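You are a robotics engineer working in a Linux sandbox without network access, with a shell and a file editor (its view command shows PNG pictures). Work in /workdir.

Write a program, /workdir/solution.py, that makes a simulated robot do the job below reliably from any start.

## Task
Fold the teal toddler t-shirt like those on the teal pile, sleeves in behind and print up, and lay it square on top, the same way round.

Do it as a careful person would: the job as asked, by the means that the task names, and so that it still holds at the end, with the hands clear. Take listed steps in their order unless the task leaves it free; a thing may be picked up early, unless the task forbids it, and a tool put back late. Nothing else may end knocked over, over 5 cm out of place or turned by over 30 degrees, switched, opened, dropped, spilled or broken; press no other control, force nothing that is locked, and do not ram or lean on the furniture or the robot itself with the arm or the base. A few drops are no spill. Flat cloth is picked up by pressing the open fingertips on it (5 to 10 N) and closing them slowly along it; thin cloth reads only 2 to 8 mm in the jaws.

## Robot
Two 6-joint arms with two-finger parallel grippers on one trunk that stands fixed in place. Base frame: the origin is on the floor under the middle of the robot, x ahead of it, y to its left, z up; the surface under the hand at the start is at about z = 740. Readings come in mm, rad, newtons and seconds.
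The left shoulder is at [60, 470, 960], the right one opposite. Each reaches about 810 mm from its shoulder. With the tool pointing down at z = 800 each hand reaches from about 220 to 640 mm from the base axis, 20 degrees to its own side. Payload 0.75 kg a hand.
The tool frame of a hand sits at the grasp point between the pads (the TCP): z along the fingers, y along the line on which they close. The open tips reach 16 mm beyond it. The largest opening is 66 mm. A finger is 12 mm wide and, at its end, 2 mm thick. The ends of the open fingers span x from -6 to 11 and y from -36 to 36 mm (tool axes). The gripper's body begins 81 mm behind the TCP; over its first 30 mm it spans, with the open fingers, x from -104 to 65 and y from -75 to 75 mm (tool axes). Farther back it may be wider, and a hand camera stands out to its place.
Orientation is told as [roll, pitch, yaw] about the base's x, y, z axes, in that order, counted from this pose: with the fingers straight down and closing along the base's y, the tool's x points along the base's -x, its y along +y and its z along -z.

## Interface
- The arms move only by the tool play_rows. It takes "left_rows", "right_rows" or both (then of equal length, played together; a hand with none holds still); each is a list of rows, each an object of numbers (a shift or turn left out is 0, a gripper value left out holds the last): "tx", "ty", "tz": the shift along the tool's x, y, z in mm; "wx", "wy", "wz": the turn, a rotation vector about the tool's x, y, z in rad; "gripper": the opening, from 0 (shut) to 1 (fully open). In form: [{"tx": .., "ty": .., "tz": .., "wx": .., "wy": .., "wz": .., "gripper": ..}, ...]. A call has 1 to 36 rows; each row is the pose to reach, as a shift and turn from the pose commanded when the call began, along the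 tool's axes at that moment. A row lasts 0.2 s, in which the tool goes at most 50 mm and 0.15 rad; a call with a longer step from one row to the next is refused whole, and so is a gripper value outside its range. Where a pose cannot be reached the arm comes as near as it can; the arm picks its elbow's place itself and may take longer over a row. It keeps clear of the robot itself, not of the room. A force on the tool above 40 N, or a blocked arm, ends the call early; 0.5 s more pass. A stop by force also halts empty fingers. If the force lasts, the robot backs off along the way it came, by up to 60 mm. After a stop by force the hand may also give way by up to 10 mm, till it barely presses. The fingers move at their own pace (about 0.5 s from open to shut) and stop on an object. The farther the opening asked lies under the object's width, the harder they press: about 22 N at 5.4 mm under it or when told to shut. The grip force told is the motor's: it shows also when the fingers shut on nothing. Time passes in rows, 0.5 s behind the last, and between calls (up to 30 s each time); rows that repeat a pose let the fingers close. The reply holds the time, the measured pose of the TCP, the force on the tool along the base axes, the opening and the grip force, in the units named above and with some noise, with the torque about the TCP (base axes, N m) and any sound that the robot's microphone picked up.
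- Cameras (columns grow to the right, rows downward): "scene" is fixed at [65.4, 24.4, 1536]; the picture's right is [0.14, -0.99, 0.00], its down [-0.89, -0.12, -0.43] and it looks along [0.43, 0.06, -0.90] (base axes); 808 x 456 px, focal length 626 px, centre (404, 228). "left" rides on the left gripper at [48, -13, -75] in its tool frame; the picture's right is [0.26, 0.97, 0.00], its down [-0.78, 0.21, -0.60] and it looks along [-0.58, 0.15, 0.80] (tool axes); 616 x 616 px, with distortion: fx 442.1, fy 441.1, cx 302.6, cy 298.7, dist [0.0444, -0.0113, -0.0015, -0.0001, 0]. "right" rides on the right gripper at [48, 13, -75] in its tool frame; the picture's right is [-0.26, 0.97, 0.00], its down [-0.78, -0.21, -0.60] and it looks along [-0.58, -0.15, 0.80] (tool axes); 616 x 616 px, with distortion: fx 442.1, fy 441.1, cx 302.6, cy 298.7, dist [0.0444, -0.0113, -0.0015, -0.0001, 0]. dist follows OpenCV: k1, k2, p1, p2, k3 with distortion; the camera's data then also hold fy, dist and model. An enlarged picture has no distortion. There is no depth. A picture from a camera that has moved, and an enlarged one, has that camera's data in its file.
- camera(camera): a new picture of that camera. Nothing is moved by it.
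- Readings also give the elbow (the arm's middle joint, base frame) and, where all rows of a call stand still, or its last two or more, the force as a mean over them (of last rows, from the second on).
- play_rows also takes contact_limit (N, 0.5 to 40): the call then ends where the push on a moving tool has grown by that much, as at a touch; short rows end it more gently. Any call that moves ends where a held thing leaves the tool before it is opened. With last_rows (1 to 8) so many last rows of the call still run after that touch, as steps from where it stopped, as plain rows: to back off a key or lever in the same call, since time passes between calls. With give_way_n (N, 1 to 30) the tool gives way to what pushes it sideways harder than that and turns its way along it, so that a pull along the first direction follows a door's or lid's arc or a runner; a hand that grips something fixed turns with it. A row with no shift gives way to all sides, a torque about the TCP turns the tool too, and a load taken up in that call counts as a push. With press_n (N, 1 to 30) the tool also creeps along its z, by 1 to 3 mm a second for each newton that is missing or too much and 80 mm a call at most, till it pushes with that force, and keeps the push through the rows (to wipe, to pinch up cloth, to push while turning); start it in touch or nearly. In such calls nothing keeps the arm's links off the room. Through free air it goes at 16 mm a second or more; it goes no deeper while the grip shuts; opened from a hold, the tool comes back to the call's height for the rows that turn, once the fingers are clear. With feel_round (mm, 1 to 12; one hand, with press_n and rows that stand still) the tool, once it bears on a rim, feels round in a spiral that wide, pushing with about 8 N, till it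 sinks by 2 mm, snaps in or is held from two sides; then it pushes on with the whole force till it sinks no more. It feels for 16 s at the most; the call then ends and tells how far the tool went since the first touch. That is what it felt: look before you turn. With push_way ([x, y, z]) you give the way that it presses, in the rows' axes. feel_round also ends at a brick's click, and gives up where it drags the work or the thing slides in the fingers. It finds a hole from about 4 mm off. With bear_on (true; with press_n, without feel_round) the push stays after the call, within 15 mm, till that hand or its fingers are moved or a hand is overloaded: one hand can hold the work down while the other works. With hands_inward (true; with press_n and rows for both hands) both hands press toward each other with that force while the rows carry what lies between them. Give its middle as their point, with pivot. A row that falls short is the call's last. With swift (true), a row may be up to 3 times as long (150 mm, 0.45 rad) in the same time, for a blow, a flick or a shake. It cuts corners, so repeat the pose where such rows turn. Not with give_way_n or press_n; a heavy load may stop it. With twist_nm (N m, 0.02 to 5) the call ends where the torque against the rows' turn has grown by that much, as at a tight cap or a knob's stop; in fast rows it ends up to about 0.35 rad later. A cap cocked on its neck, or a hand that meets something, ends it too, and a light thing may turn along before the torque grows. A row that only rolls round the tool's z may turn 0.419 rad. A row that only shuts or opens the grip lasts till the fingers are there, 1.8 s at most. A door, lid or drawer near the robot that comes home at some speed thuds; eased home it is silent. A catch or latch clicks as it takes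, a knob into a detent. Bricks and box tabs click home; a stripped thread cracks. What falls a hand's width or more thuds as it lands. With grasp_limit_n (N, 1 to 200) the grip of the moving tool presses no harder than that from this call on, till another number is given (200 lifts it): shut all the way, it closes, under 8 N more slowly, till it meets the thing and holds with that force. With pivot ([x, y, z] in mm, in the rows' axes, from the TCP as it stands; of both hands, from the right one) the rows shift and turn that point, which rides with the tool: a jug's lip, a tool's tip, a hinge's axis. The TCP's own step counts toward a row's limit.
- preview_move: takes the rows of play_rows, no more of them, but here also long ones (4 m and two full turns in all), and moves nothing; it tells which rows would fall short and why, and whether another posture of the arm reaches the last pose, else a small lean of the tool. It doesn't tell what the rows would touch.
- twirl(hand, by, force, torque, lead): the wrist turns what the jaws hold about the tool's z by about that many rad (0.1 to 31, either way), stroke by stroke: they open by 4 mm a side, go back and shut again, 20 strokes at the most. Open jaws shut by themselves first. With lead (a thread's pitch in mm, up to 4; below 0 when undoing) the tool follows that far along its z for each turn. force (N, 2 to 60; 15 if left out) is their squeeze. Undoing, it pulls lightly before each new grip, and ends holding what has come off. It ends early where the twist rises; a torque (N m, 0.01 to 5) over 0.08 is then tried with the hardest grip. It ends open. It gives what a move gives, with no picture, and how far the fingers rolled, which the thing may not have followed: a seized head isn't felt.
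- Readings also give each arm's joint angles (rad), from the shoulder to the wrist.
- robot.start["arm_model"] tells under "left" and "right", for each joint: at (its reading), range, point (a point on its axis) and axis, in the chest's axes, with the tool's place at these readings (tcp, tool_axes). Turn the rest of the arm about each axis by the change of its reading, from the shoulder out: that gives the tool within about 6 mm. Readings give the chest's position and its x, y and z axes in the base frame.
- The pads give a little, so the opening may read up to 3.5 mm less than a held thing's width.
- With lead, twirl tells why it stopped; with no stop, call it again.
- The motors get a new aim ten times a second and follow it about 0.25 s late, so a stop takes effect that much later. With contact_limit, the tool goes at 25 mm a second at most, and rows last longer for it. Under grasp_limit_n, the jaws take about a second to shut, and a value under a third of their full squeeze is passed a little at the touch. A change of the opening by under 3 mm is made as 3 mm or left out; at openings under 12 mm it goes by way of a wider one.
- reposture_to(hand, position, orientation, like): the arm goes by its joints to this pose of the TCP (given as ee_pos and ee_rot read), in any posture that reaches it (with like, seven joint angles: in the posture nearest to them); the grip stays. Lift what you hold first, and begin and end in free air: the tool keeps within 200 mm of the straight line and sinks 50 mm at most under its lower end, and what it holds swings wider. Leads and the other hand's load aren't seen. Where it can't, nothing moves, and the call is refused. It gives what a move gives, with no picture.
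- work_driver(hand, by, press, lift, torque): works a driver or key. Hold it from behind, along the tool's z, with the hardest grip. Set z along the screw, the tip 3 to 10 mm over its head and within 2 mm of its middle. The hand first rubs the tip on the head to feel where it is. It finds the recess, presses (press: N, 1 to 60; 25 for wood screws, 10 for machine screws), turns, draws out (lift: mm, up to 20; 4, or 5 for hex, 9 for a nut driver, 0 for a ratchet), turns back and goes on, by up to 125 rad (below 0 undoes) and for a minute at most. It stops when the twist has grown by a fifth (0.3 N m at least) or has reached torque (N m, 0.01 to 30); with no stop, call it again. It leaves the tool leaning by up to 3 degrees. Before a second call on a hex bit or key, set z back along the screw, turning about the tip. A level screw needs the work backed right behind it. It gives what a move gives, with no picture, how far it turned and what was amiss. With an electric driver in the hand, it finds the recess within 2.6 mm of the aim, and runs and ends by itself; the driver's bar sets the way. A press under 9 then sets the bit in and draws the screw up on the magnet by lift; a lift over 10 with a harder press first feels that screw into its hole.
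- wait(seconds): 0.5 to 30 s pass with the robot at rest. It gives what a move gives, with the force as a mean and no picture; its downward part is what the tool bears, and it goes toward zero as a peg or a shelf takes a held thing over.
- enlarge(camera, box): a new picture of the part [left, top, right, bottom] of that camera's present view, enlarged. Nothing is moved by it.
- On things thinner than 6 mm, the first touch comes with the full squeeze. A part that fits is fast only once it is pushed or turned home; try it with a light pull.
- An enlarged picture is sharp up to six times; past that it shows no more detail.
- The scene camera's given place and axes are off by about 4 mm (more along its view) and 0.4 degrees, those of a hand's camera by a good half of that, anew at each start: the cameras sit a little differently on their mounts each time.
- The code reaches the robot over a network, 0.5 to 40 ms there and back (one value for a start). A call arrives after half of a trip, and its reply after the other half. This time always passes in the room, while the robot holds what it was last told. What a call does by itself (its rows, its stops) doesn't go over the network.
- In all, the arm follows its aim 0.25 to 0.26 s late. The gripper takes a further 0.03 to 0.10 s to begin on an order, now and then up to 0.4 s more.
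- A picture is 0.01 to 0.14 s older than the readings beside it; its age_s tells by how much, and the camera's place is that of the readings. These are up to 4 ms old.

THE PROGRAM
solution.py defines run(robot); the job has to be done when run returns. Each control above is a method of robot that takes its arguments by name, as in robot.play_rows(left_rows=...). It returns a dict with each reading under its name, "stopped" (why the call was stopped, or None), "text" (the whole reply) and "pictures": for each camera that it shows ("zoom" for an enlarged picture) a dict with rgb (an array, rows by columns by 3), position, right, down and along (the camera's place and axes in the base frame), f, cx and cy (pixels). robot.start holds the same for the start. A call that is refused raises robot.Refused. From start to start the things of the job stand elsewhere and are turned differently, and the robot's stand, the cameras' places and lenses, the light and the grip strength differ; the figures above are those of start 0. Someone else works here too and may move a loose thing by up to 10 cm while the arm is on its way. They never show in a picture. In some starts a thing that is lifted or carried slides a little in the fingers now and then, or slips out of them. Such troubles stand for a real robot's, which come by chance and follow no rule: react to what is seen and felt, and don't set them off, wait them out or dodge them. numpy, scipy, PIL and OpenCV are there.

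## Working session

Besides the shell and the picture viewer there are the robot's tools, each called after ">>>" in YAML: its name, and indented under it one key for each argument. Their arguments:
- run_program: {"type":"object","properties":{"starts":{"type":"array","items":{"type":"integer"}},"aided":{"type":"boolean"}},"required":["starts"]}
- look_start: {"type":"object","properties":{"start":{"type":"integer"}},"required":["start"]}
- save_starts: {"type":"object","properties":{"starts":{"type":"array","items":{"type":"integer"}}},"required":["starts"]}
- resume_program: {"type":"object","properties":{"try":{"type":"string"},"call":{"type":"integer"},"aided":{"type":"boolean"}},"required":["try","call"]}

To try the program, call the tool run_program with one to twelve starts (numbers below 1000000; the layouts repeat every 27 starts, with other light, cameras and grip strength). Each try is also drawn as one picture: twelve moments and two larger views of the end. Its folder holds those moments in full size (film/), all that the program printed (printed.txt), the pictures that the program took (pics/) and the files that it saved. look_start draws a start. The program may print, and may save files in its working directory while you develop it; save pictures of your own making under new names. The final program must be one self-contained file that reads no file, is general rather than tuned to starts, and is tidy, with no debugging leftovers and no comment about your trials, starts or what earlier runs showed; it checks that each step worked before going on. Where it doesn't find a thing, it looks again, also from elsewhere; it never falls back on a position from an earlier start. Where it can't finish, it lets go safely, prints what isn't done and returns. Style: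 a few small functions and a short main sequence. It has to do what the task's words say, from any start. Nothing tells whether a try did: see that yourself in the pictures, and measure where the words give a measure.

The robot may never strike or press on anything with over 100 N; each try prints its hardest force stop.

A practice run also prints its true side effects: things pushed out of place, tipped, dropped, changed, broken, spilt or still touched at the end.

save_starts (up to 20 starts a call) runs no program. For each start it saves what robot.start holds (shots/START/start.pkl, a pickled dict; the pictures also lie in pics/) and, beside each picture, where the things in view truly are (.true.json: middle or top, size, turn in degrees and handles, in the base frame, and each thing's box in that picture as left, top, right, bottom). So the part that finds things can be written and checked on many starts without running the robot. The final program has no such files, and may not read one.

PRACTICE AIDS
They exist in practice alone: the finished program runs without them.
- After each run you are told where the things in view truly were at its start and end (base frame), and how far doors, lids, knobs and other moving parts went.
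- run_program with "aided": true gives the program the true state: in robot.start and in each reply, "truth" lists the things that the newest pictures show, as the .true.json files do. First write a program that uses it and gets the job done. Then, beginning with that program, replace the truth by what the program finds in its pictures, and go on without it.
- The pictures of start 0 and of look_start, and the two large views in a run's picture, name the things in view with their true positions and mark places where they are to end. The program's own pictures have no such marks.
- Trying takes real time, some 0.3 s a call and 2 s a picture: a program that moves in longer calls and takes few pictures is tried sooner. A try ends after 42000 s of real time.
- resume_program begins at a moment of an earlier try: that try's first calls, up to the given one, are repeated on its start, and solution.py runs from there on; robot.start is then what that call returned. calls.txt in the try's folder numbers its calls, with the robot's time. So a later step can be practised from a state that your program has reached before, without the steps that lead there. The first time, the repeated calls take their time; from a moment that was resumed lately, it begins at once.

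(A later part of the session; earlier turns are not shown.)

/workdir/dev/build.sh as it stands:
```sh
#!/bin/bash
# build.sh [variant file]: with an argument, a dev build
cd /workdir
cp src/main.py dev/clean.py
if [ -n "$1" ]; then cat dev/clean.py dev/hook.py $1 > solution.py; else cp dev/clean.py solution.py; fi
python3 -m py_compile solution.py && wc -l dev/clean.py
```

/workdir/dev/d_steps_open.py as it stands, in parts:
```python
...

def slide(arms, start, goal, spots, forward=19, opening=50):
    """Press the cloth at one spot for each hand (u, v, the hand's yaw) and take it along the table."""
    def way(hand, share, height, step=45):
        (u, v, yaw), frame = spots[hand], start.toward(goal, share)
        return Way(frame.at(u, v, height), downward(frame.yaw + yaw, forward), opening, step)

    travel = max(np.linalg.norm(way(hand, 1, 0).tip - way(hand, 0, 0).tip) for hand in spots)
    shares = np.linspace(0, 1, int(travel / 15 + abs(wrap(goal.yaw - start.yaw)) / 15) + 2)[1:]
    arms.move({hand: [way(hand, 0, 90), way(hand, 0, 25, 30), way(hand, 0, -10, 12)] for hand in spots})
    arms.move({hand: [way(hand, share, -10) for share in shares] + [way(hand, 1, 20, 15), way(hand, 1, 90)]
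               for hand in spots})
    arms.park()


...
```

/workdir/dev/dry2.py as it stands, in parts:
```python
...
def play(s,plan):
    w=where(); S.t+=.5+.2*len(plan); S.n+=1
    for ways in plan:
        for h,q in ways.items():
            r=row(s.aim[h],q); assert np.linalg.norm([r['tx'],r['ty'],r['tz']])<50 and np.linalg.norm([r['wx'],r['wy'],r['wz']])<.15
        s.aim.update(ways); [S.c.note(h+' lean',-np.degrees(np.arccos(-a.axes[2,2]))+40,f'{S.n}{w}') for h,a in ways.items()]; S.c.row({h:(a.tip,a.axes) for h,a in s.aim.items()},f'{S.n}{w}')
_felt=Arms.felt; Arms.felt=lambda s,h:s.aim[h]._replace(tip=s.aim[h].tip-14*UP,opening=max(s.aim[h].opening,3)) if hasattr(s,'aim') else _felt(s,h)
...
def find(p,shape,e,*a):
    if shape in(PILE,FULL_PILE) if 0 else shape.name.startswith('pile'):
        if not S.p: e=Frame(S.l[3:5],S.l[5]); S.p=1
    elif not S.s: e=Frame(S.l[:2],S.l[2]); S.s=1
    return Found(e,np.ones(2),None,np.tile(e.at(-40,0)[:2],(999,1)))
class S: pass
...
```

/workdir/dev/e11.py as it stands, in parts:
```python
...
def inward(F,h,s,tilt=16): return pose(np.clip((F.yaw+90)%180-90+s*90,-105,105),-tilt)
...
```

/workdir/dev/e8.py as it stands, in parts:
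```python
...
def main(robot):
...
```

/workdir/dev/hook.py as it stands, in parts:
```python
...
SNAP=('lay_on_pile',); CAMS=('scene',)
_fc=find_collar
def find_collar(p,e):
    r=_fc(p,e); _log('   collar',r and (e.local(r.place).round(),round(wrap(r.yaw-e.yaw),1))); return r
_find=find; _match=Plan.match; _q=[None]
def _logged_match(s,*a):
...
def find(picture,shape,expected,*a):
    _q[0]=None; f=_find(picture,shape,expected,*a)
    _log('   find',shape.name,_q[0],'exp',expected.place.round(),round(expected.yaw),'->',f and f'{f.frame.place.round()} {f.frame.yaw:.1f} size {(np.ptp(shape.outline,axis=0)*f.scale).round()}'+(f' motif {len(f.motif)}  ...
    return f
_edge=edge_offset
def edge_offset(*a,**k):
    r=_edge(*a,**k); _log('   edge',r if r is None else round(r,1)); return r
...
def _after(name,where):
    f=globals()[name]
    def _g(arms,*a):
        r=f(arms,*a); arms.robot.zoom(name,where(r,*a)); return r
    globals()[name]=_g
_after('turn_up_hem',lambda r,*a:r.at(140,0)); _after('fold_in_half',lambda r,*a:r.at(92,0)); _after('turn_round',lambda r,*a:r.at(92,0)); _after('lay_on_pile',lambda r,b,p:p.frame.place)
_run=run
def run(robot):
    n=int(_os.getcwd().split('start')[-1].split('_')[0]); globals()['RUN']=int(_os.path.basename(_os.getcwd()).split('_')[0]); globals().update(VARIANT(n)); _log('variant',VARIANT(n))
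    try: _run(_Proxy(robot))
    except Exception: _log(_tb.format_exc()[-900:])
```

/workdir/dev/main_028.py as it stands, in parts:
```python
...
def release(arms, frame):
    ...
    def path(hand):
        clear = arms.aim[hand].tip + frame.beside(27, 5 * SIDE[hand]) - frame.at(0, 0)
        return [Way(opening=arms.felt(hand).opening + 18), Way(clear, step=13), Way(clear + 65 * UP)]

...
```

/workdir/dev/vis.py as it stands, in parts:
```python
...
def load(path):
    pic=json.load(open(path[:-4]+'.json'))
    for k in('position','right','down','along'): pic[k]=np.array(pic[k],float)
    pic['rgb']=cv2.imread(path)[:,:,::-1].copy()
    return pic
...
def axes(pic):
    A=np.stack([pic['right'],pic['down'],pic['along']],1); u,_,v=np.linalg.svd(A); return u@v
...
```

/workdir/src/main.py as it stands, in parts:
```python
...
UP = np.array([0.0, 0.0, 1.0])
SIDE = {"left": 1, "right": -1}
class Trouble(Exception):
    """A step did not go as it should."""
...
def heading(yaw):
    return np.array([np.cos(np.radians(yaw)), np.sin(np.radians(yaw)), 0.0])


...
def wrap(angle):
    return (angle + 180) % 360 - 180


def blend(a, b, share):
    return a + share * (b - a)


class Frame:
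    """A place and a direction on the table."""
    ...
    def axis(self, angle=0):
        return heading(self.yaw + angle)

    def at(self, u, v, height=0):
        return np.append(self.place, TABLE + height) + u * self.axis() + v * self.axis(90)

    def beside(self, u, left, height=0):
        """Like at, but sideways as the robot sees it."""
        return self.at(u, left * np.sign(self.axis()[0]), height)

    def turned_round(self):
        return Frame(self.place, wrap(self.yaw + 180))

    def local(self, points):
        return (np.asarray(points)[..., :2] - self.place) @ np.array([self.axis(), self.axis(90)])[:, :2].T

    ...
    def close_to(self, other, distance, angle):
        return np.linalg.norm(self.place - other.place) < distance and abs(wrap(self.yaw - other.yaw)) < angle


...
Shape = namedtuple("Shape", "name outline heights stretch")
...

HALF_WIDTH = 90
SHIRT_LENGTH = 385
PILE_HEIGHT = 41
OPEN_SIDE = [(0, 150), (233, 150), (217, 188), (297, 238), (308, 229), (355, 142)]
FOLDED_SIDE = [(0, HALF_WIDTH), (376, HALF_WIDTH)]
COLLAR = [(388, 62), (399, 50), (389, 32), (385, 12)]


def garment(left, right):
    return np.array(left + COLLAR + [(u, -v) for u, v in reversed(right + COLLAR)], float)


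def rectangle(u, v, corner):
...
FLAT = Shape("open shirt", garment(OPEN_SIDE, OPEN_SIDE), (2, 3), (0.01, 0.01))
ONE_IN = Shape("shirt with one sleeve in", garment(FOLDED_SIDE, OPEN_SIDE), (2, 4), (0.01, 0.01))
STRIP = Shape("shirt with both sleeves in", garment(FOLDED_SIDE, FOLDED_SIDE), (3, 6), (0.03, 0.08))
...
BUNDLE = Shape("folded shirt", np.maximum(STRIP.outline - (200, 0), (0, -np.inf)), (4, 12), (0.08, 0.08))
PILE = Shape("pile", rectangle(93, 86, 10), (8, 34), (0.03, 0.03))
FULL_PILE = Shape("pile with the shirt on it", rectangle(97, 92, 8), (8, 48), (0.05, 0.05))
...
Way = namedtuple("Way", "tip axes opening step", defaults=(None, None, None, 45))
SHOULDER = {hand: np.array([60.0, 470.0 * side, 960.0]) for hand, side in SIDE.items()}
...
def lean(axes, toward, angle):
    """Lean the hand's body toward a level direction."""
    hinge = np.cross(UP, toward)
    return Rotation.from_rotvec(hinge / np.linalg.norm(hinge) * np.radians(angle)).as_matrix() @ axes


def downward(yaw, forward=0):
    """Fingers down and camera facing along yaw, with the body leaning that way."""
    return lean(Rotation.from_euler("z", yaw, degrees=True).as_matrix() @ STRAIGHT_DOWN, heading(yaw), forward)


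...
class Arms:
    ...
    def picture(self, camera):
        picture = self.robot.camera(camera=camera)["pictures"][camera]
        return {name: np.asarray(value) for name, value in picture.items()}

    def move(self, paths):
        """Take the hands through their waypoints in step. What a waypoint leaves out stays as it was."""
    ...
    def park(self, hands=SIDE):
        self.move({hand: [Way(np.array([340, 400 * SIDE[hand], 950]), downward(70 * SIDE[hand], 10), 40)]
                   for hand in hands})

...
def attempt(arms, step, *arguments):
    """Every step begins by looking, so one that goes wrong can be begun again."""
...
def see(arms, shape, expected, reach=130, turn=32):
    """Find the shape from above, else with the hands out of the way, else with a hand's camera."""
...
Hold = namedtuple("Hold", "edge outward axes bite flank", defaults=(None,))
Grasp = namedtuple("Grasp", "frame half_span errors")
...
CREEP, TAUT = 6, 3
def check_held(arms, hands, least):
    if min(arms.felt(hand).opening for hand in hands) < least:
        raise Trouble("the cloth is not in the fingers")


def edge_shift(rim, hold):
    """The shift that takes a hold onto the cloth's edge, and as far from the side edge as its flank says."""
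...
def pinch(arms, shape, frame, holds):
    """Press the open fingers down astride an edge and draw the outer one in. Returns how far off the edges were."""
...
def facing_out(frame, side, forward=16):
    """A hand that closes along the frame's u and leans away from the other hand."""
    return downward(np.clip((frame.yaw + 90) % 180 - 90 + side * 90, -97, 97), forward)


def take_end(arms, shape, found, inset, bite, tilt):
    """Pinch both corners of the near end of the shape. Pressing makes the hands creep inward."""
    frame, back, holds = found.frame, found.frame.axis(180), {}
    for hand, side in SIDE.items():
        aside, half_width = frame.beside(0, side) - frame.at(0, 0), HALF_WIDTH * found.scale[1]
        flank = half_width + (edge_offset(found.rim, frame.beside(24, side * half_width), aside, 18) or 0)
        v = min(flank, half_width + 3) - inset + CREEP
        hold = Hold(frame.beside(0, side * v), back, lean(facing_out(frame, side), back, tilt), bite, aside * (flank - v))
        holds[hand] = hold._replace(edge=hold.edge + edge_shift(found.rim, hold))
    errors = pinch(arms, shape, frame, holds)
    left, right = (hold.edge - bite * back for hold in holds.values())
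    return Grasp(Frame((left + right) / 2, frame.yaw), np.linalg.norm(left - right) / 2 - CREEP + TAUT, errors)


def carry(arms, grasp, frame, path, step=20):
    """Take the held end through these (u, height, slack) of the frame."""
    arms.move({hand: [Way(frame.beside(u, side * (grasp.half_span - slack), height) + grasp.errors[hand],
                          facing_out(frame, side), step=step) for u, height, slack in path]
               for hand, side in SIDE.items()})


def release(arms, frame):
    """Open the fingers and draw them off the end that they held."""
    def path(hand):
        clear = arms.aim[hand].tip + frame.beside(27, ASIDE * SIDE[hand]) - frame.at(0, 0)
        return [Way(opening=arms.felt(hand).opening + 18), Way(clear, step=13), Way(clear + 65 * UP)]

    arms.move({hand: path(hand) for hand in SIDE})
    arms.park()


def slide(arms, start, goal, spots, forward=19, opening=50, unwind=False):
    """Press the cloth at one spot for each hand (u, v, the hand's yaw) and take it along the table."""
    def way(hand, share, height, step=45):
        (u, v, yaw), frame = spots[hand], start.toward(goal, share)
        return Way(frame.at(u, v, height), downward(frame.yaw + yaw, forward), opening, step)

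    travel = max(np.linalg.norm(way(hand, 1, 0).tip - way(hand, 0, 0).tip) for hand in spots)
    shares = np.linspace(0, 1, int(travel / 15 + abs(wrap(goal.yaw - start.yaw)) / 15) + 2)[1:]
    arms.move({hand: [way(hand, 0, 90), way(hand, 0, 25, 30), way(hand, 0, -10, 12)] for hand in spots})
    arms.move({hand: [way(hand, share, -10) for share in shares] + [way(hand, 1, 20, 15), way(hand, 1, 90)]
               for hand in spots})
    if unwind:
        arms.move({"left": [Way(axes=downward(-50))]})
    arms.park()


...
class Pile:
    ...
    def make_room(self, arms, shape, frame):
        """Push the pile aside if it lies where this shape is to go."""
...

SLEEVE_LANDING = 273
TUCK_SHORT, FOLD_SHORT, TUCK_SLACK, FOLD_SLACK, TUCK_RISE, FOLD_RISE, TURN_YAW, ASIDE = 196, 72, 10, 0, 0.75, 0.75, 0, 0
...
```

View /workdir/m.png

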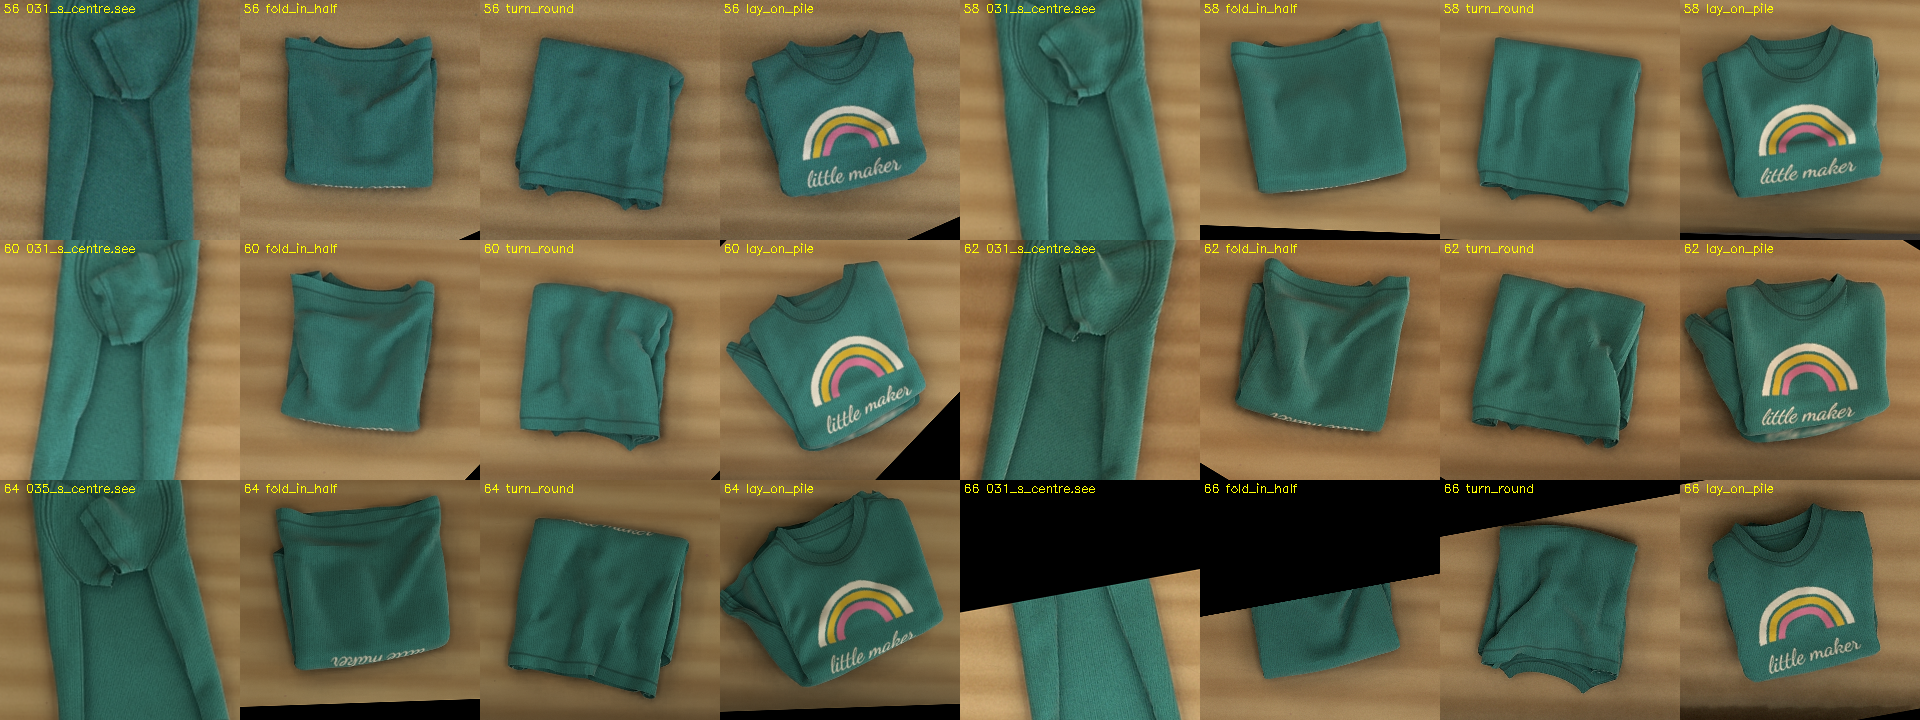

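```bash
cd /workdir && cp src/main.py dev/main_029.py && cat > dev/ed.py <<'E'
class Ed:
    def __init__(s,p='/workdir/src/main.py'): s.p=p; s.s=open(p).read()
    def rep(s,a,b):
        assert a in s.s,a
        s.s=s.s.replace(a,b)
    def span(s,a,b,new):
        i=s.s.index(a); s.s=s.s[:i]+new+s.s[s.s.index(b,i+1):]
    def save(s): open(s.p,'w').write(s.s)
E
python3 - <<'E'
import sys; sys.path.insert(0,'dev')
from ed import Ed
e=Ed()
e.span('HALF_WIDTH = 90','def garment','''PILE_HEIGHT = 41
HEM, FOLD, NECK = -287, -97, 98
SLEEVE = [(-54, 150), (-70, 188), (10, 238), (21, 229)]
OPEN_SIDE = [(HEM, 150)] + SLEEVE + [(68, 142)]
HALVED_SIDE = [(FOLD, 150)] + SLEEVE + [(63, 150), (82, 145), (86, 90)]
FOLDED_SIDE = [(FOLD, 90), (89, 90)]
COLLAR = [(101, 62), (112, 50), (102, 32), (NECK, 12)]


''')
e.span('ONE_IN = Shape','PILE = Shape("pile",','''HALVED = Shape("halved shirt", garment(HALVED_SIDE, HALVED_SIDE), (2, 5), (0.02, 0.01))
ONE_IN = Shape("shirt with one sleeve in", garment(FOLDED_SIDE, HALVED_SIDE), (3, 7), (0.02, 0.01))
BUNDLE = Shape("folded shirt", garment(FOLDED_SIDE, FOLDED_SIDE), (4, 12), (0.08, 0.08))
''')
e.span('def find_collar','def edge_offset','')
e.span('def take_end(','def release(','''def take_end(arms, shape, found, inset, bite, tilt):
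    """Pinch both corners of the end opposite the collar. Pressing makes the hands creep inward."""
    frame, back, holds = found.frame, found.frame.axis(180), {}
    u, half_width = shape.outline[0] * found.scale
    for hand, side in SIDE.items():
        aside = frame.beside(0, side) - frame.at(0, 0)
        flank = half_width + (edge_offset(found.rim, frame.beside(u + 24, side * half_width), aside, 18) or 0)
        v = min(flank, half_width + 3) - inset + CREEP
        hold = Hold(frame.beside(u, side * v), back, lean(facing_out(frame, side), back, tilt), bite, aside * (flank - v))
        holds[hand] = hold._replace(edge=hold.edge + edge_shift(found.rim, hold))
    errors = pinch(arms, shape, frame, holds)
    left, right = (hold.edge - bite * back for hold in holds.values())
    return Grasp(Frame((left + right) / 2, frame.yaw), np.linalg.norm(left - right) / 2 - CREEP + TAUT, errors)


def carry(arms, grasp, frame, path, step=20):
    """Take the held end through these (u, height) of the frame."""
    arms.move({hand: [Way(frame.beside(u, side * grasp.half_span, height) + grasp.errors[hand], facing_out(frame, side),
                          step=step) for u, height in path] for hand, side in SIDE.items()})


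''')
e.rep("ASIDE * SIDE[hand]","5 * SIDE[hand]")
e.rep(", opening=50, unwind=False):",", opening=50):")
e.rep('''    if unwind:
        arms.move({"left": [Way(axes=downward(-50))]})
''','')
e.span('SLEEVE_LANDING = 273','def run(robot)','''SLEEVE_LANDING, SLEEVE_RISE = (-14, 0), 42
HEM_SHORT, HEM_RISE = 12, 0.7
FOLD_BITE, FOLD_LEAN, FOLD_INSET, LAY_BEYOND, LAY_DIP = 32, 8, 20, 12, 4


def reach_of(hand, point):
    return np.linalg.norm((point - SHOULDER[hand])[:2])


def centre(arms, shape, shirt, pile, x, sideways, grip):
    """Slide the shirt to a place in front of the robot, pressing it as near to grip (u) as each hand gets."""
    for _ in range(4):
        shirt = see(arms, shape, shirt, 200, 40).frame
        goal = Frame((x, np.clip(shirt.place[1], *sideways)), np.clip(shirt.yaw, -3, 3))
        if shirt.close_to(goal, 22, 4) and shirt.place[0] > x - 10:
            return shirt
        pile.make_room(arms, shape, goal)
        slide(arms, shirt, goal, {hand: (next(u for u in range(grip, HEM, -10)
                                              if reach_of(hand, shirt.at(u, side * 115)) < 655), side * 115, side * 65)
                                  for hand, side in SIDE.items()})
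        shirt = goal
    raise Trouble("the shirt has not come within reach")


def fold_in_half(arms, shirt):
    """Draw the shirt nearer by its hem and lay the hem on the shoulders."""
    found, bite = see(arms, FLAT, shirt), 26
    grasp = take_end(arms, FLAT, found, 15, bite, 2)
    start = found.frame.local(grasp.frame.place)[0]
    shirt = Frame(found.frame.at(258 - grasp.frame.place[0], 0), found.frame.yaw)
    end = NECK - HEM_SHORT - bite
    arc = [(0, 0), (0.08, 0.38), (0.25, 0.76), (0.5, 1), (0.75, 0.76), (0.92, 0.36), (1, 0)]
    path = [(blend(start, end, share), 12 + 8 * share + high * HEM_RISE * (end - start) / 2) for share, high in arc]
    carry(arms, grasp, grasp.frame, [(0, 12)])
    carry(arms, grasp, shirt, path[:4])
    check_held(arms, SIDE, 0.3)
    carry(arms, grasp, shirt, path[4:])
    release(arms, shirt)
    return see(arms, HALVED, shirt).frame


def fold_sleeve(arms, shirt, hand, before, after):
    """Take the sleeve by its cuff and lay it, and that side of the shirt with it, on the back."""
    side, shirt = SIDE[hand], see(arms, before, shirt).frame
    outward = shirt.axis(side * 122)
    cuff = Hold(shirt.at(-32, side * 212), outward, lean(downward(shirt.yaw + side * 32), outward, 3), 26)
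    shift = pinch(arms, before, shirt, {hand: cuff})[hand]
    start, end = cuff.edge - cuff.bite * outward + shift, shirt.at(SLEEVE_LANDING[0], side * SLEEVE_LANDING[1]) + shift
    arc = [(0, 0), (0.12, 0.47), (0.3, 0.87), (0.5, 1), (0.7, 0.87), (0.88, 0.37), (1, 0)]
    arms.move({hand: [Way(blend(start, end, share) + (12 + 4 * share + high * (SLEEVE_RISE - 12)) * UP,
                          downward(shirt.yaw + side * (32 - 64 * share)), 0, 25) for share, high in arc]})
    check_held(arms, [hand], 0.3)
    clear = end - 35 * side * shirt.axis(90 - side * 32) + 19 * UP
    arms.move({hand: [Way(opening=22), Way(clear, step=15), Way(clear + 60 * UP)]})
    arms.park([hand])
    return see(arms, after, shirt).frame


def turn_round(arms, bundle):
    """Turn the folded shirt on the table till its collar points to the robot."""
    ready = Frame((360, 122), 170)
    for _ in range(5):
        bundle = see(arms, BUNDLE, bundle, turn=44).frame
        if bundle.close_to(ready, 35, 12):
            return bundle
        turn = wrap(ready.yaw - bundle.yaw)
        goal = Frame((385, 50), bundle.yaw + turn / 2) if abs(turn) > 100 else ready
        angle = 90 - wrap(goal.yaw - bundle.yaw) / 2 - bundle.yaw
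        u, v, _ = 64 * heading(angle)
        slide(arms, bundle, goal, {"left": (u, v, angle - 28), "right": (-u, -v, angle - 152)})
        bundle = goal
    raise Trouble("the shirt has not turned round")


def lay_on_pile(arms, bundle, pile):
    """Lift the shirt by its fold and lay it on the pile from the collar onward, which turns its print up."""
    target, found, bite = see(arms, PILE, pile.frame).frame, see(arms, BUNDLE, bundle), FOLD_BITE
    grasp = take_end(arms, BUNDLE, found, FOLD_INSET, bite, FOLD_LEAN)
    length = (NECK - FOLD) * found.scale[0]
    hanging, onward = length - bite, target.turned_round()
    clear = hanging + PILE_HEIGHT + 40
    carry(arms, grasp, grasp.frame, [(0, 15), (15, 0.45 * hanging), (45, 0.8 * hanging), (70, clear)])
    check_held(arms, SIDE, 0.5)
    first, end = -length / 2 - LAY_BEYOND, length / 2 - bite
    carry(arms, grasp, onward, [(first, clear)] * 3, 15)
    arc = [(first, hanging - LAY_DIP), (end - hanging, hanging - LAY_DIP - 8), (end - 25, 22), (end, 16)]
    carry(arms, grasp, onward, [(u, PILE_HEIGHT + height) for u, height in arc], 15)
    pile.frame, pile.shape = target, FULL_PILE
    release(arms, onward)
    find(arms.picture("scene"), FULL_PILE, target)


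def fold_and_stack(arms, pile):
    arms.park()
    shirt = attempt(arms, centre, FLAT, Frame((520, 50), 0), pile, 582, (0, 30), -45)
    shirt = attempt(arms, fold_in_half, shirt)
    shirt = attempt(arms, centre, HALVED, shirt, pile, 400, (50, 70), -60)
    shirt = attempt(arms, fold_sleeve, shirt, "left", HALVED, ONE_IN)
    shirt = attempt(arms, fold_sleeve, shirt, "right", ONE_IN, BUNDLE)
    shirt = attempt(arms, turn_round, shirt)
    attempt(arms, pile.fetch)
    attempt(arms, lay_on_pile, shirt, pile)


''')
e.save()
e=Ed('dev/hook.py')
e.span("_fc=find_collar","_find=find","")
e.span("_after('turn_up_hem'","_run=run","_after('fold_in_half',lambda r,*a:r.place); _after('fold_sleeve',lambda r,*a:r.place); _after('turn_round',lambda r,*a:r.place); _after('lay_on_pile',lambda r,b,p:p.frame.place)\n")
e.save()
e=Ed('dev/dry2.py')
e.rep("e=Frame(S.l[:2],S.l[2]); S.s=1","e=Frame(Frame(S.l[:2],S.l[2]).at(287,0),S.l[2]); S.s=1")
e.rep("np.arccos(-a.axes[2,2])","np.arccos(min(1,-a.axes[2,2]))")
e.save()
E
cat > dev/v1.py <<'E'
def VARIANT(n):
    k=n%27
    return dict(SLEEVE_RISE=[42,70][k%2],HEM_RISE=[.5,.8][k//2%2],HEM_SHORT=[12,22,4][k//4%3],SNAP=('lay_on_pile','fold_in_half'))
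E
dev/build.sh dev/v1.py; python3 dev/dry2.py | cut -c1-420
python3 - <<'E'
import pickle,glob,numpy as np
for f in sorted(glob.glob('/workdir/runs/02[5-8]_start*/002_s_*.pkl')):
    p=pickle.load(open(f,'rb'))['pic']; c=np.array(p['position']); 
    def hit(col,row):
        d=np.array(p['along'])+(col-p['cx'])/p['f']*np.array(p['right'])+(row-p['cy'])/p['f']*np.array(p['down']); return (c+d*(740-c[2])/d[2])[:2].round()
    if hit(404,0)[0]<720: print(f.split('/')[3],hit(0,0),hit(404,0),hit(808,0))
E
```

```text
682 dev/clean.py
0 146 {'left plate': (11.6, '46lay_on_pile.release'), 'right plate': (-10.7, '11fold_in_half.carry')}
1 147 {'left lean': (2.1, '44lay_on_pile.carry'), 'left plate': (-6.2, '11fold_in_half.carry'), 'right plate': (8.8, '11fold_in_half.carry')}
2 148 {'left plate': (8.8, '11fold_in_half.carry'), 'right plate': (-6.2, '11fold_in_half.carry')}
3 152 {'left lean': (4.1, '44lay_on_pile.carry'), 'left plate': (11.6, '46lay_on_pile.release'), 'right plate': (-10.7, '11fold_in_half.carry')}
4 147 {'left plate': (-10.7, '11fold_in_half.carry'), 'right plate': (11.6, '46lay_on_pile.release')}
5 150 {'left plate': (11.6, '46lay_on_pile.release'), 'right plate': (-10.7, '11fold_in_half.carry')}
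6 151 {'left plate': (11.6, '46lay_on_pile.release'), 'right plate': (-10.7, '11fold_in_half.carry')}
7 160 {'left plate': (-10.7, '11fold_in_half.carry'), 'right plate': (11.8, '11fold_in_half.carry')}
8 148 {'left plate': (11.6, '46lay_on_pile.release'), 'right plate': (-10.7, '11fold_in_half.carry')}
9 151 {'left plate': (11.6, '46lay_on_pile.release'), 'right plate': (-10.7, '11fold_in_half.carry')}
10 149 {'left plate': (-10.7, '11fold_in_half.carry'), 'right plate': (11.8, '11fold_in_half.carry')}
11 148 {'left plate': (-10.7, '11fold_in_half.carry'), 'right plate': (11.8, '11fold_in_half.carry')}
12 149 {'left plate': (-10.7, '11fold_in_half.carry'), 'right plate': (11.8, '11fold_in_half.carry')}
13 147 {'left lean': (3.3, '44lay_on_pile.carry'), 'left plate': (3.0, '11fold_in_half.carry'), 'right plate': (3.0, '11fold_in_half.carry')}
20 152 {'left plate': (11.6, '46lay_on_pile.release'), 'right plate': (-10.7, '11fold_in_half.carry')}
21 154 {'left lean': (2.1, '47lay_on_pile.carry'), 'left plate': (-10.7, '11fold_in_half.carry'), 'right plate': (11.6, '49lay_on_pile.release')}
22 152 {'left plate': (-10.7, '11fold_in_half.carry'), 'right plate': (11.8, '11fold_in_half.carry')}
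23 157 {'left plate': (11.6, '49lay_on_pile.release'), 'right plate': (-10.7, '11fold_in_half.carry')}
025_start28 [300. 819.] [691. 299.] [1082. -220.]
025_start30 [784. 490.] [ 707. -130.] [ 631. -749.]
025_start32 [   90. -1063.] [-245. -245.] [-580.  574.]
025_start34 [481. 854.] [625. 279.] [ 769. -296.]
025_start35 [250. 709.] [579. 218.] [ 907. -272.]
025_start37 [-93. 723.] [474. 439.] [1041.  155.]
025_start38 [ 333. -724.] [ -34. -221.] [-402.  283.]
026_start57 [1086.  166.] [ 695. -366.] [ 305. -899.]
026_start60 [200. 886.] [718. 390.] [1237. -107.]
026_start63 [566. 809.] [714. 187.] [ 863. -434.]
026_start64 [659. 676.] [679.  66.] [ 700. -544.]
026_start66 [ -41. -709.] [-151. -103.] [-260.  503.]
027_start82 [-133. -560.] [-113.   33.] [-92. 625.]
027_start85 [ 280. -690.] [ -45. -197.] [-370.  297.]
027_start86 [786. 590.] [702. -24.] [ 619. -639.]
027_start88 [734. 714.] [695. 104.] [ 656. -506.]
027_start89 [774. 557.] [679. -45.] [ 585. -648.]
027_start91 [ 129. -846.] [-144. -238.] [-418.  371.]
027_start92 [ 262. -748.] [ -49. -209.] [-360.  330.]
028_start108 [-120. -651.] [-196.   11.] [-271.  674.]
028_start109 [623. 698.] [709.  75.] [ 795. -548.]
028_start110 [529. 771.] [719. 190.] [ 909. -390.]
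028_start115 [667. 771.] [701. 141.] [ 735. -489.]
028_start116 [485. 756.] [648. 176.] [ 811. -404.]
028_start118 [672. 648.] [651.  57.] [ 630. -534.]
```

```bash
cd /workdir && python3 - <<'E'
import sys; sys.path.insert(0,'dev')
from ed import Ed
e=Ed()
e.rep("258 - grasp.frame.place[0]","280 - grasp.frame.place[0]")
e.rep("np.clip(shirt.yaw, -3, 3))\n        if shirt.close_to(goal, 22, 4) and shirt.place[0] > x - 10:","0)\n        if shirt.close_to(goal, 22, 5) and shirt.place[0] > x - 12:")
e.rep("pile, 582,","pile, 584,")
e.save()
E
dev/build.sh dev/v1.py; python3 dev/dry2.py | cut -c1-320 | tail -6
```

```text
682 dev/clean.py
12 149 {'left plate': (11.6, '46lay_on_pile.release')}
13 147 {'left lean': (3.3, '44lay_on_pile.carry'), 'left plate': (11.9, '46lay_on_pile.release'), 'right plate': (11.6, '46lay_on_pile.release')}
20 152 {'left plate': (11.6, '46lay_on_pile.release')}
21 154 {'left lean': (2.1, '47lay_on_pile.carry'), 'right plate': (11.6, '49lay_on_pile.release')}
22 152 {'left plate': (11.6, '46lay_on_pile.release')}
23 157 {'left plate': (11.6, '49lay_on_pile.release')}
```

>>> run_program:
  starts: [135,136,137,138,139,140,141,142,143,144,145,146]
  aided: true

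```text
start 135: the program ran to its end; ended at 159 s after 100 calls; force stops 0; side effects: none; picture: runs/031_start135/film.png
truly, at the start (base frame, mm): teal toddler t-shirt middle [439.0, 88.0, 742.0], its own corners (two of the hem, then the upper outer ends) [[215.0, -33.0, 742.0], [256.0, 265.0, 743.0], [570.0, 303.0, 743.0], [508.0, -153.0, 743.0]], the middle of its top edge [617.0, 64.0, 742.0], 100% lying open; folded teal t-shirt middle [376.0, -301.0, 770.0], turned -104.0 degrees; folded teal t-shirt middle [381.0, -298.0, 750.0], turned -107.0 degrees
truly, at the end (base frame, mm): teal toddler t-shirt middle [362.0, -294.0, 796.0], its own corners (two of the hem, then the upper outer ends) [[445.0, -289.0, 792.0], [408.0, -347.0, 789.0], [373.0, -307.0, 782.0], [395.0, -268.0, 782.0]], the middle of its top edge [452.0, -322.0, 786.0], 26% lying open; folded teal t-shirt middle [361.0, -307.0, 770.0], turned -107.0 degrees; folded teal t-shirt middle [369.0, -309.0, 750.0], turned -107.0 degrees

start 136: the program ran to its end; ended at 169 s after 103 calls; force stops 0; side effects: none; picture: runs/031_start136/film.png
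truly, at the start (base frame, mm): teal toddler t-shirt middle [433.0, 64.0, 742.0], its own corners (two of the hem, then the upper outer ends) [[233.0, -93.0, 742.0], [223.0, 208.0, 743.0], [526.0, 298.0, 743.0], [542.0, -162.0, 743.0]], the middle of its top edge [613.0, 70.0, 742.0], 100% lying open; folded teal t-shirt middle [320.0, -409.0, 770.0], turned -94.0 degrees; folded teal t-shirt middle [325.0, -404.0, 750.0], turned -96.0 degrees
truly, at the end (base frame, mm): teal toddler t-shirt middle [308.0, -395.0, 795.0], its own corners (two of the hem, then the upper outer ends) [[384.0, -361.0, 785.0], [367.0, -417.0, 788.0], [322.0, -396.0, 788.0], [346.0, -402.0, 782.0]], the middle of its top edge [396.0, -408.0, 783.0], 27% lying open; folded teal t-shirt middle [321.0, -408.0, 770.0], turned -96.0 degrees; folded teal t-shirt middle [331.0, -402.0, 750.0], turned -96.0 degrees

start 137: the program ran to its end; ended at 163 s after 101 calls; force stops 0; side effects: none; picture: runs/031_start137/film.png
truly, at the start (base frame, mm): teal toddler t-shirt middle [454.0, 43.0, 742.0], its own corners (two of the hem, then the upper outer ends) [[244.0, -101.0, 742.0], [254.0, 200.0, 743.0], [562.0, 270.0, 743.0], [548.0, -190.0, 743.0]], the middle of its top edge [634.0, 37.0, 742.0], 100% lying open; folded teal t-shirt middle [424.0, -363.0, 770.0], turned -79.0 degrees; folded teal t-shirt middle [429.0, -354.0, 750.0], turned -82.0 degrees
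truly, at the end (base frame, mm): teal toddler t-shirt middle [409.0, -365.0, 795.0], its own corners (two of the hem, then the upper outer ends) [[475.0, -323.0, 788.0], [470.0, -395.0, 785.0], [437.0, -365.0, 785.0], [418.0, -372.0, 782.0]], the middle of its top edge [497.0, -353.0, 789.0], 28% lying open; folded teal t-shirt middle [413.0, -368.0, 770.0], turned -84.0 degrees; folded teal t-shirt middle [419.0, -362.0, 750.0], turned -84.0 degrees

start 138: the program ran to its end; ended at 192 s after 119 calls; force stops 2, the hardest at 55 N; side effects: none; picture: runs/031_start138/film.png
truly, at the start (base frame, mm): teal toddler t-shirt middle [435.0, -54.0, 742.0], its own corners (two of the hem, then the upper outer ends) [[220.0, -191.0, 742.0], [241.0, 110.0, 742.0], [551.0, 168.0, 743.0], [520.0, -291.0, 743.0]], the middle of its top edge [614.0, -67.0, 742.0], 100% lying open; folded teal t-shirt middle [339.0, -520.0, 770.0], turned -61.0 degrees; folded teal t-shirt middle [339.0, -513.0, 750.0], turned -63.0 degrees
truly, at the end (base frame, mm): teal toddler t-shirt middle [346.0, -518.0, 795.0], its own corners (two of the hem, then the upper outer ends) [[386.0, -455.0, 782.0], [424.0, -499.0, 789.0], [378.0, -523.0, 782.0], [357.0, -530.0, 782.0]], the middle of its top edge [418.0, -461.0, 787.0], 27% lying open; folded teal t-shirt middle [365.0, -525.0, 770.0], turned -62.0 degrees; folded teal t-shirt middle [364.0, -517.0, 750.0], turned -66.0 degrees

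start 139: the program ran to its end; ended at 189 s after 114 calls; force stops 0; side effects: none; picture: runs/031_start139/film.png
truly, at the start (base frame, mm): teal toddler t-shirt middle [442.0, 28.0, 742.0], its own corners (two of the hem, then the upper outer ends) [[244.0, -132.0, 742.0], [230.0, 169.0, 743.0], [532.0, 263.0, 743.0], [554.0, -197.0, 743.0]], the middle of its top edge [622.0, 37.0, 742.0], 100% lying open; folded teal t-shirt middle [357.0, -430.0, 770.0], turned -92.0 degrees; folded teal t-shirt middle [363.0, -425.0, 750.0], turned -95.0 degrees
truly, at the end (base frame, mm): teal toddler t-shirt middle [347.0, -411.0, 798.0], its own corners (two of the hem, then the upper outer ends) [[404.0, -378.0, 803.0], [394.0, -437.0, 808.0], [378.0, -414.0, 799.0], [362.0, -428.0, 782.0]], the middle of its top edge [447.0, -422.0, 794.0], 26% lying open; folded teal t-shirt middle [362.0, -411.0, 770.0], turned -95.0 degrees; folded teal t-shirt middle [370.0, -415.0, 750.0], turned -95.0 degrees

start 140: the program ran to its end; ended at 165 s after 101 calls; force stops 0; side effects: none; picture: runs/031_start140/film.png
truly, at the start (base frame, mm): teal toddler t-shirt middle [438.0, 49.0, 742.0], its own corners (two of the hem, then the upper outer ends) [[217.0, -77.0, 742.0], [251.0, 222.0, 742.0], [564.0, 267.0, 743.0], [512.0, -191.0, 743.0]], the middle of its top edge [617.0, 29.0, 742.0], 100% lying open; folded teal t-shirt middle [454.0, -430.0, 770.0], turned -81.0 degrees; folded teal t-shirt middle [459.0, -420.0, 750.0], turned -84.0 degrees
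truly, at the end (base frame, mm): teal toddler t-shirt middle [429.0, -415.0, 798.0], its own corners (two of the hem, then the upper outer ends) [[491.0, -383.0, 784.0], [483.0, -452.0, 795.0], [467.0, -403.0, 798.0], [463.0, -432.0, 782.0]], the middle of its top edge [525.0, -410.0, 784.0], 25% lying open; folded teal t-shirt middle [433.0, -410.0, 770.0], turned -84.0 degrees; folded teal t-shirt middle [442.0, -408.0, 750.0], turned -84.0 degrees

start 141: the program ran to its end; ended at 90 s after 61 calls; force stops 3, the hardest at 60 N; side effects: none; picture: runs/031_start141/film.png
truly, at the start (base frame, mm): teal toddler t-shirt middle [413.0, -26.0, 742.0], its own corners (two of the hem, then the upper outer ends) [[187.0, -142.0, 742.0], [234.0, 155.0, 742.0], [549.0, 186.0, 743.0], [477.0, -269.0, 743.0]], the middle of its top edge [591.0, -54.0, 742.0], 100% lying open; folded teal t-shirt middle [439.0, -407.0, 770.0], turned -62.0 degrees; folded teal t-shirt middle [440.0, -399.0, 750.0], turned -64.0 degrees
truly, at the end (base frame, mm): teal toddler t-shirt middle [378.0, 73.0, 745.0], its own corners (two of the hem, then the upper outer ends) [[457.0, -72.0, 759.0], [455.0, 201.0, 756.0], [388.0, 304.0, 741.0], [423.0, -152.0, 742.0]], the middle of its top edge [485.0, 83.0, 742.0], 60% lying open; folded teal t-shirt middle [439.0, -407.0, 770.0], turned -62.0 degrees; folded teal t-shirt middle [440.0, -399.0, 750.0], turned -64.0 degrees
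The shirt is not folded and on the pile: stopped in row 2 (left hand): the force on the tool passed its limit at 54 N (the readings are from after the stop); the commanded pose is now the measured one

start 142: the program ran to its end; ended at 52 s after 38 calls; force stops 3, the hardest at 51 N; side effects: none; picture: runs/031_start142/film.png
truly, at the start (base frame, mm): teal toddler t-shirt middle [454.0, 134.0, 742.0], its own corners (two of the hem, then the upper outer ends) [[307.0, -72.0, 742.0], [213.0, 214.0, 743.0], [479.0, 385.0, 743.0], [622.0, -53.0, 743.0]], the middle of its top edge [626.0, 190.0, 742.0], 100% lying open; folded teal t-shirt middle [421.0, -275.0, 770.0], turned -58.0 degrees; folded teal t-shirt middle [421.0, -270.0, 750.0], turned -61.0 degrees
truly, at the end (base frame, mm): teal toddler t-shirt middle [482.0, 26.0, 742.0], its own corners (two of the hem, then the upper outer ends) [[282.0, -117.0, 742.0], [285.0, 178.0, 745.0], [592.0, 251.0, 742.0], [575.0, -206.0, 742.0]], the middle of its top edge [661.0, 20.0, 742.0], 100% lying open; folded teal t-shirt middle [421.0, -275.0, 770.0], turned -58.0 degrees; folded teal t-shirt middle [421.0, -270.0, 750.0], turned -61.0 degrees
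The shirt is not folded and on the pile: stopped in row 5 (left hand): the force on the tool passed its limit at 49 N (the readings are from after the stop); the commanded pose is now the measured one

start 143: the program ran to its end; ended at 165 s after 102 calls; force stops 0; side effects: none; picture: runs/031_start143/film.png
truly, at the start (base frame, mm): teal toddler t-shirt middle [420.0, 64.0, 742.0], its own corners (two of the hem, then the upper outer ends) [[191.0, -46.0, 742.0], [246.0, 250.0, 742.0], [561.0, 272.0, 743.0], [477.0, -181.0, 743.0]], the middle of its top edge [597.0, 31.0, 742.0], 100% lying open; folded teal t-shirt middle [368.0, -359.0, 770.0], turned -86.0 degrees; folded teal t-shirt middle [374.0, -353.0, 750.0], turned -89.0 degrees
truly, at the end (base frame, mm): teal toddler t-shirt middle [355.0, -360.0, 796.0], its own corners (two of the hem, then the upper outer ends) [[426.0, -331.0, 784.0], [406.0, -411.0, 785.0], [352.0, -375.0, 781.0], [364.0, -331.0, 782.0]], the middle of its top edge [436.0, -353.0, 784.0], 27% lying open; folded teal t-shirt middle [366.0, -362.0, 770.0], turned -90.0 degrees; folded teal t-shirt middle [376.0, -362.0, 750.0], turned -90.0 degrees

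start 144: the program ran to its end; ended at 167 s after 102 calls; force stops 0; side effects: none; picture: runs/031_start144/film.png
truly, at the start (base frame, mm): teal toddler t-shirt middle [438.0, 72.0, 742.0], its own corners (two of the hem, then the upper outer ends) [[192.0, 8.0, 742.0], [303.0, 288.0, 742.0], [617.0, 249.0, 743.0], [448.0, -179.0, 743.0]], the middle of its top edge [606.0, 6.0, 742.0], 100% lying open
truly, at the end (base frame, mm): teal toddler t-shirt middle [452.0, -378.0, 795.0], its own corners (two of the hem, then the upper outer ends) [[513.0, -344.0, 790.0], [496.0, -396.0, 786.0], [480.0, -374.0, 793.0], [466.0, -368.0, 782.0]], the middle of its top edge [547.0, -354.0, 779.0], 28% lying open; folded teal t-shirt middle [452.0, -380.0, 770.0], turned -75.0 degrees; folded teal t-shirt middle [455.0, -371.0, 750.0], turned -75.0 degrees

start 145: the program ran to its end; ended at 196 s after 122 calls; force stops 2, the hardest at 58 N; side effects: none; picture: runs/031_start145/film.png
truly, at the start (base frame, mm): teal toddler t-shirt middle [444.0, 47.0, 742.0], its own corners (two of the hem, then the upper outer ends) [[303.0, -165.0, 742.0], [201.0, 119.0, 742.0], [461.0, 298.0, 743.0], [618.0, -135.0, 743.0]], the middle of its top edge [614.0, 108.0, 742.0], 100% lying open; folded teal t-shirt middle [440.0, -382.0, 770.0], turned -74.0 degrees; folded teal t-shirt middle [443.0, -372.0, 750.0], turned -76.0 degrees
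truly, at the end (base frame, mm): teal toddler t-shirt middle [420.0, -356.0, 795.0], its own corners (two of the hem, then the upper outer ends) [[473.0, -300.0, 793.0], [493.0, -406.0, 782.0], [439.0, -371.0, 786.0], [423.0, -308.0, 782.0]], the middle of its top edge [508.0, -330.0, 785.0], 27% lying open; folded teal t-shirt middle [447.0, -348.0, 770.0], turned -73.0 degrees; folded teal t-shirt middle [453.0, -343.0, 750.0], turned -74.0 degrees

start 146: the program ran to its end; ended at 56 s after 38 calls; force stops 3, the hardest at 56 N; side effects: none; picture: runs/031_start146/film.png
truly, at the start (base frame, mm): teal toddler t-shirt middle [437.0, 115.0, 742.0], its own corners (two of the hem, then the upper outer ends) [[239.0, -45.0, 742.0], [225.0, 256.0, 742.0], [527.0, 350.0, 743.0], [549.0, -110.0, 743.0]], the middle of its top edge [617.0, 124.0, 742.0], 100% lying open
truly, at the end (base frame, mm): teal toddler t-shirt middle [489.0, 39.0, 742.0], its own corners (two of the hem, then the upper outer ends) [[288.0, -106.0, 748.0], [287.0, 186.0, 748.0], [590.0, 268.0, 742.0], [589.0, -192.0, 743.0]], the middle of its top edge [669.0, 38.0, 742.0], 100% lying open; folded teal t-shirt middle [446.0, -387.0, 770.0], turned -96.0 degrees; folded teal t-shirt middle [451.0, -383.0, 750.0], turned -99.0 degrees
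The shirt is not folded and on the pile: stopped in row 5 (left hand): the force on the tool passed its limit at 48 N (the readings are from after the stop); the commanded pose is now the measured one
```

```bash
cd /workdir; python3 dev/g.py 031 135,136,137,138,139,140,143,144,145 'fold_in_half,fold_sleeve,turn_round,lay_on_pile' 8 240 170; for s in 138 141 142 145 146; do echo == $s; grep -B4 -m2 'stopped in' runs/031_start$s/log.txt | grep -v 'TROUBLE\|edge\| pic ' | cut -c1-250; done
```

```text
== 138
   find halved shirt [0.93 0.99] exp [404.  48.] 0 -> [404.  48.] 0.1 size [208. 474.]
#39 t=52.2 fold_sleeve.pinch L [375 253 728] e=[ 6 -4 12] F=[-1  2 23] g=35.7/3  
#40 t=53.1 fold_sleeve.pinch L [384 239 728] e=[-6 15 12] F=[-7  3  1] g=24.3/0 stopped in row 2 (left hand): the force on the tool passed its limit at 55 N (the readings are from after the stop); the commanded pose is now the measured one 
== 141
   find halved shirt [0.93 0.99] exp [400.  50.] 0 -> [400.  50.] 0.4 size [211. 475.]
#40 t=54.2 fold_sleeve.pinch L [369 261 728] e=[ 1 -6 13] F=[-2  3 24] g=34.2/3  
#41 t=55.1 fold_sleeve.pinch L [378 247 728] e=[-10  11  13] F=[ 1 -2  3] g=6.8/3 stopped in row 2 (left hand): the force on the tool passed its limit at 60 N (the readings are from after the stop); the commanded pose is now the measured one 
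== 142
#16 t=23.9 fold_in_half.take_end.pinch L [309 176 728] e=[ 2  3 15] F=[0 1 8] g=35.1/3 R [ 297 -111  728] e=[ 3  6 13] F=[-2 -2  2] g=34.0/1 stopped in row 5 (left hand): the force on the tool passed its limit at 42 N (the readings are from after the
== 145
   find halved shirt [0.93 0.99] exp [402.  50.] 0 -> [402.  50.] -0.4 size [212. 474.]
#44 t=62.3 fold_sleeve.pinch L [375 258 728] e=[ 3 -5 12] F=[-1  2 22] g=34.7/2  
#45 t=63.1 fold_sleeve.pinch L [384 243 728] e=[-10  13  11] F=[-4  3  0] g=24.1/0 stopped in row 2 (left hand): the force on the tool passed its limit at 55 N (the readings are from after the stop); the commanded pose is now the measured one 
== 146
#16 t=21.8 fold_in_half.take_end.pinch L [307 186 728] e=[ 6 -4 15] F=[-6 12 30] g=34.8/2 R [ 304 -104  728] e=[ 3  5 15] F=[-2 -8 23] g=34.8/3  
#17 t=22.8 fold_in_half.take_end.pinch L [307 186 733] e=[ 6 -3 10] F=[-3  6 20] g=34.5/1  
#18 t=23.8 fold_in_half.take_end.pinch L [324 186 733] e=[-14  -5   9] F=[ 4 -3  0] g=9.0/1 R [ 321 -105  728] e=[-10   9  15] F=[8 6 0] g=9.0/1 stopped in row 3 (left hand): the force on the tool passed its limit at 56 N (the readings are from after
```

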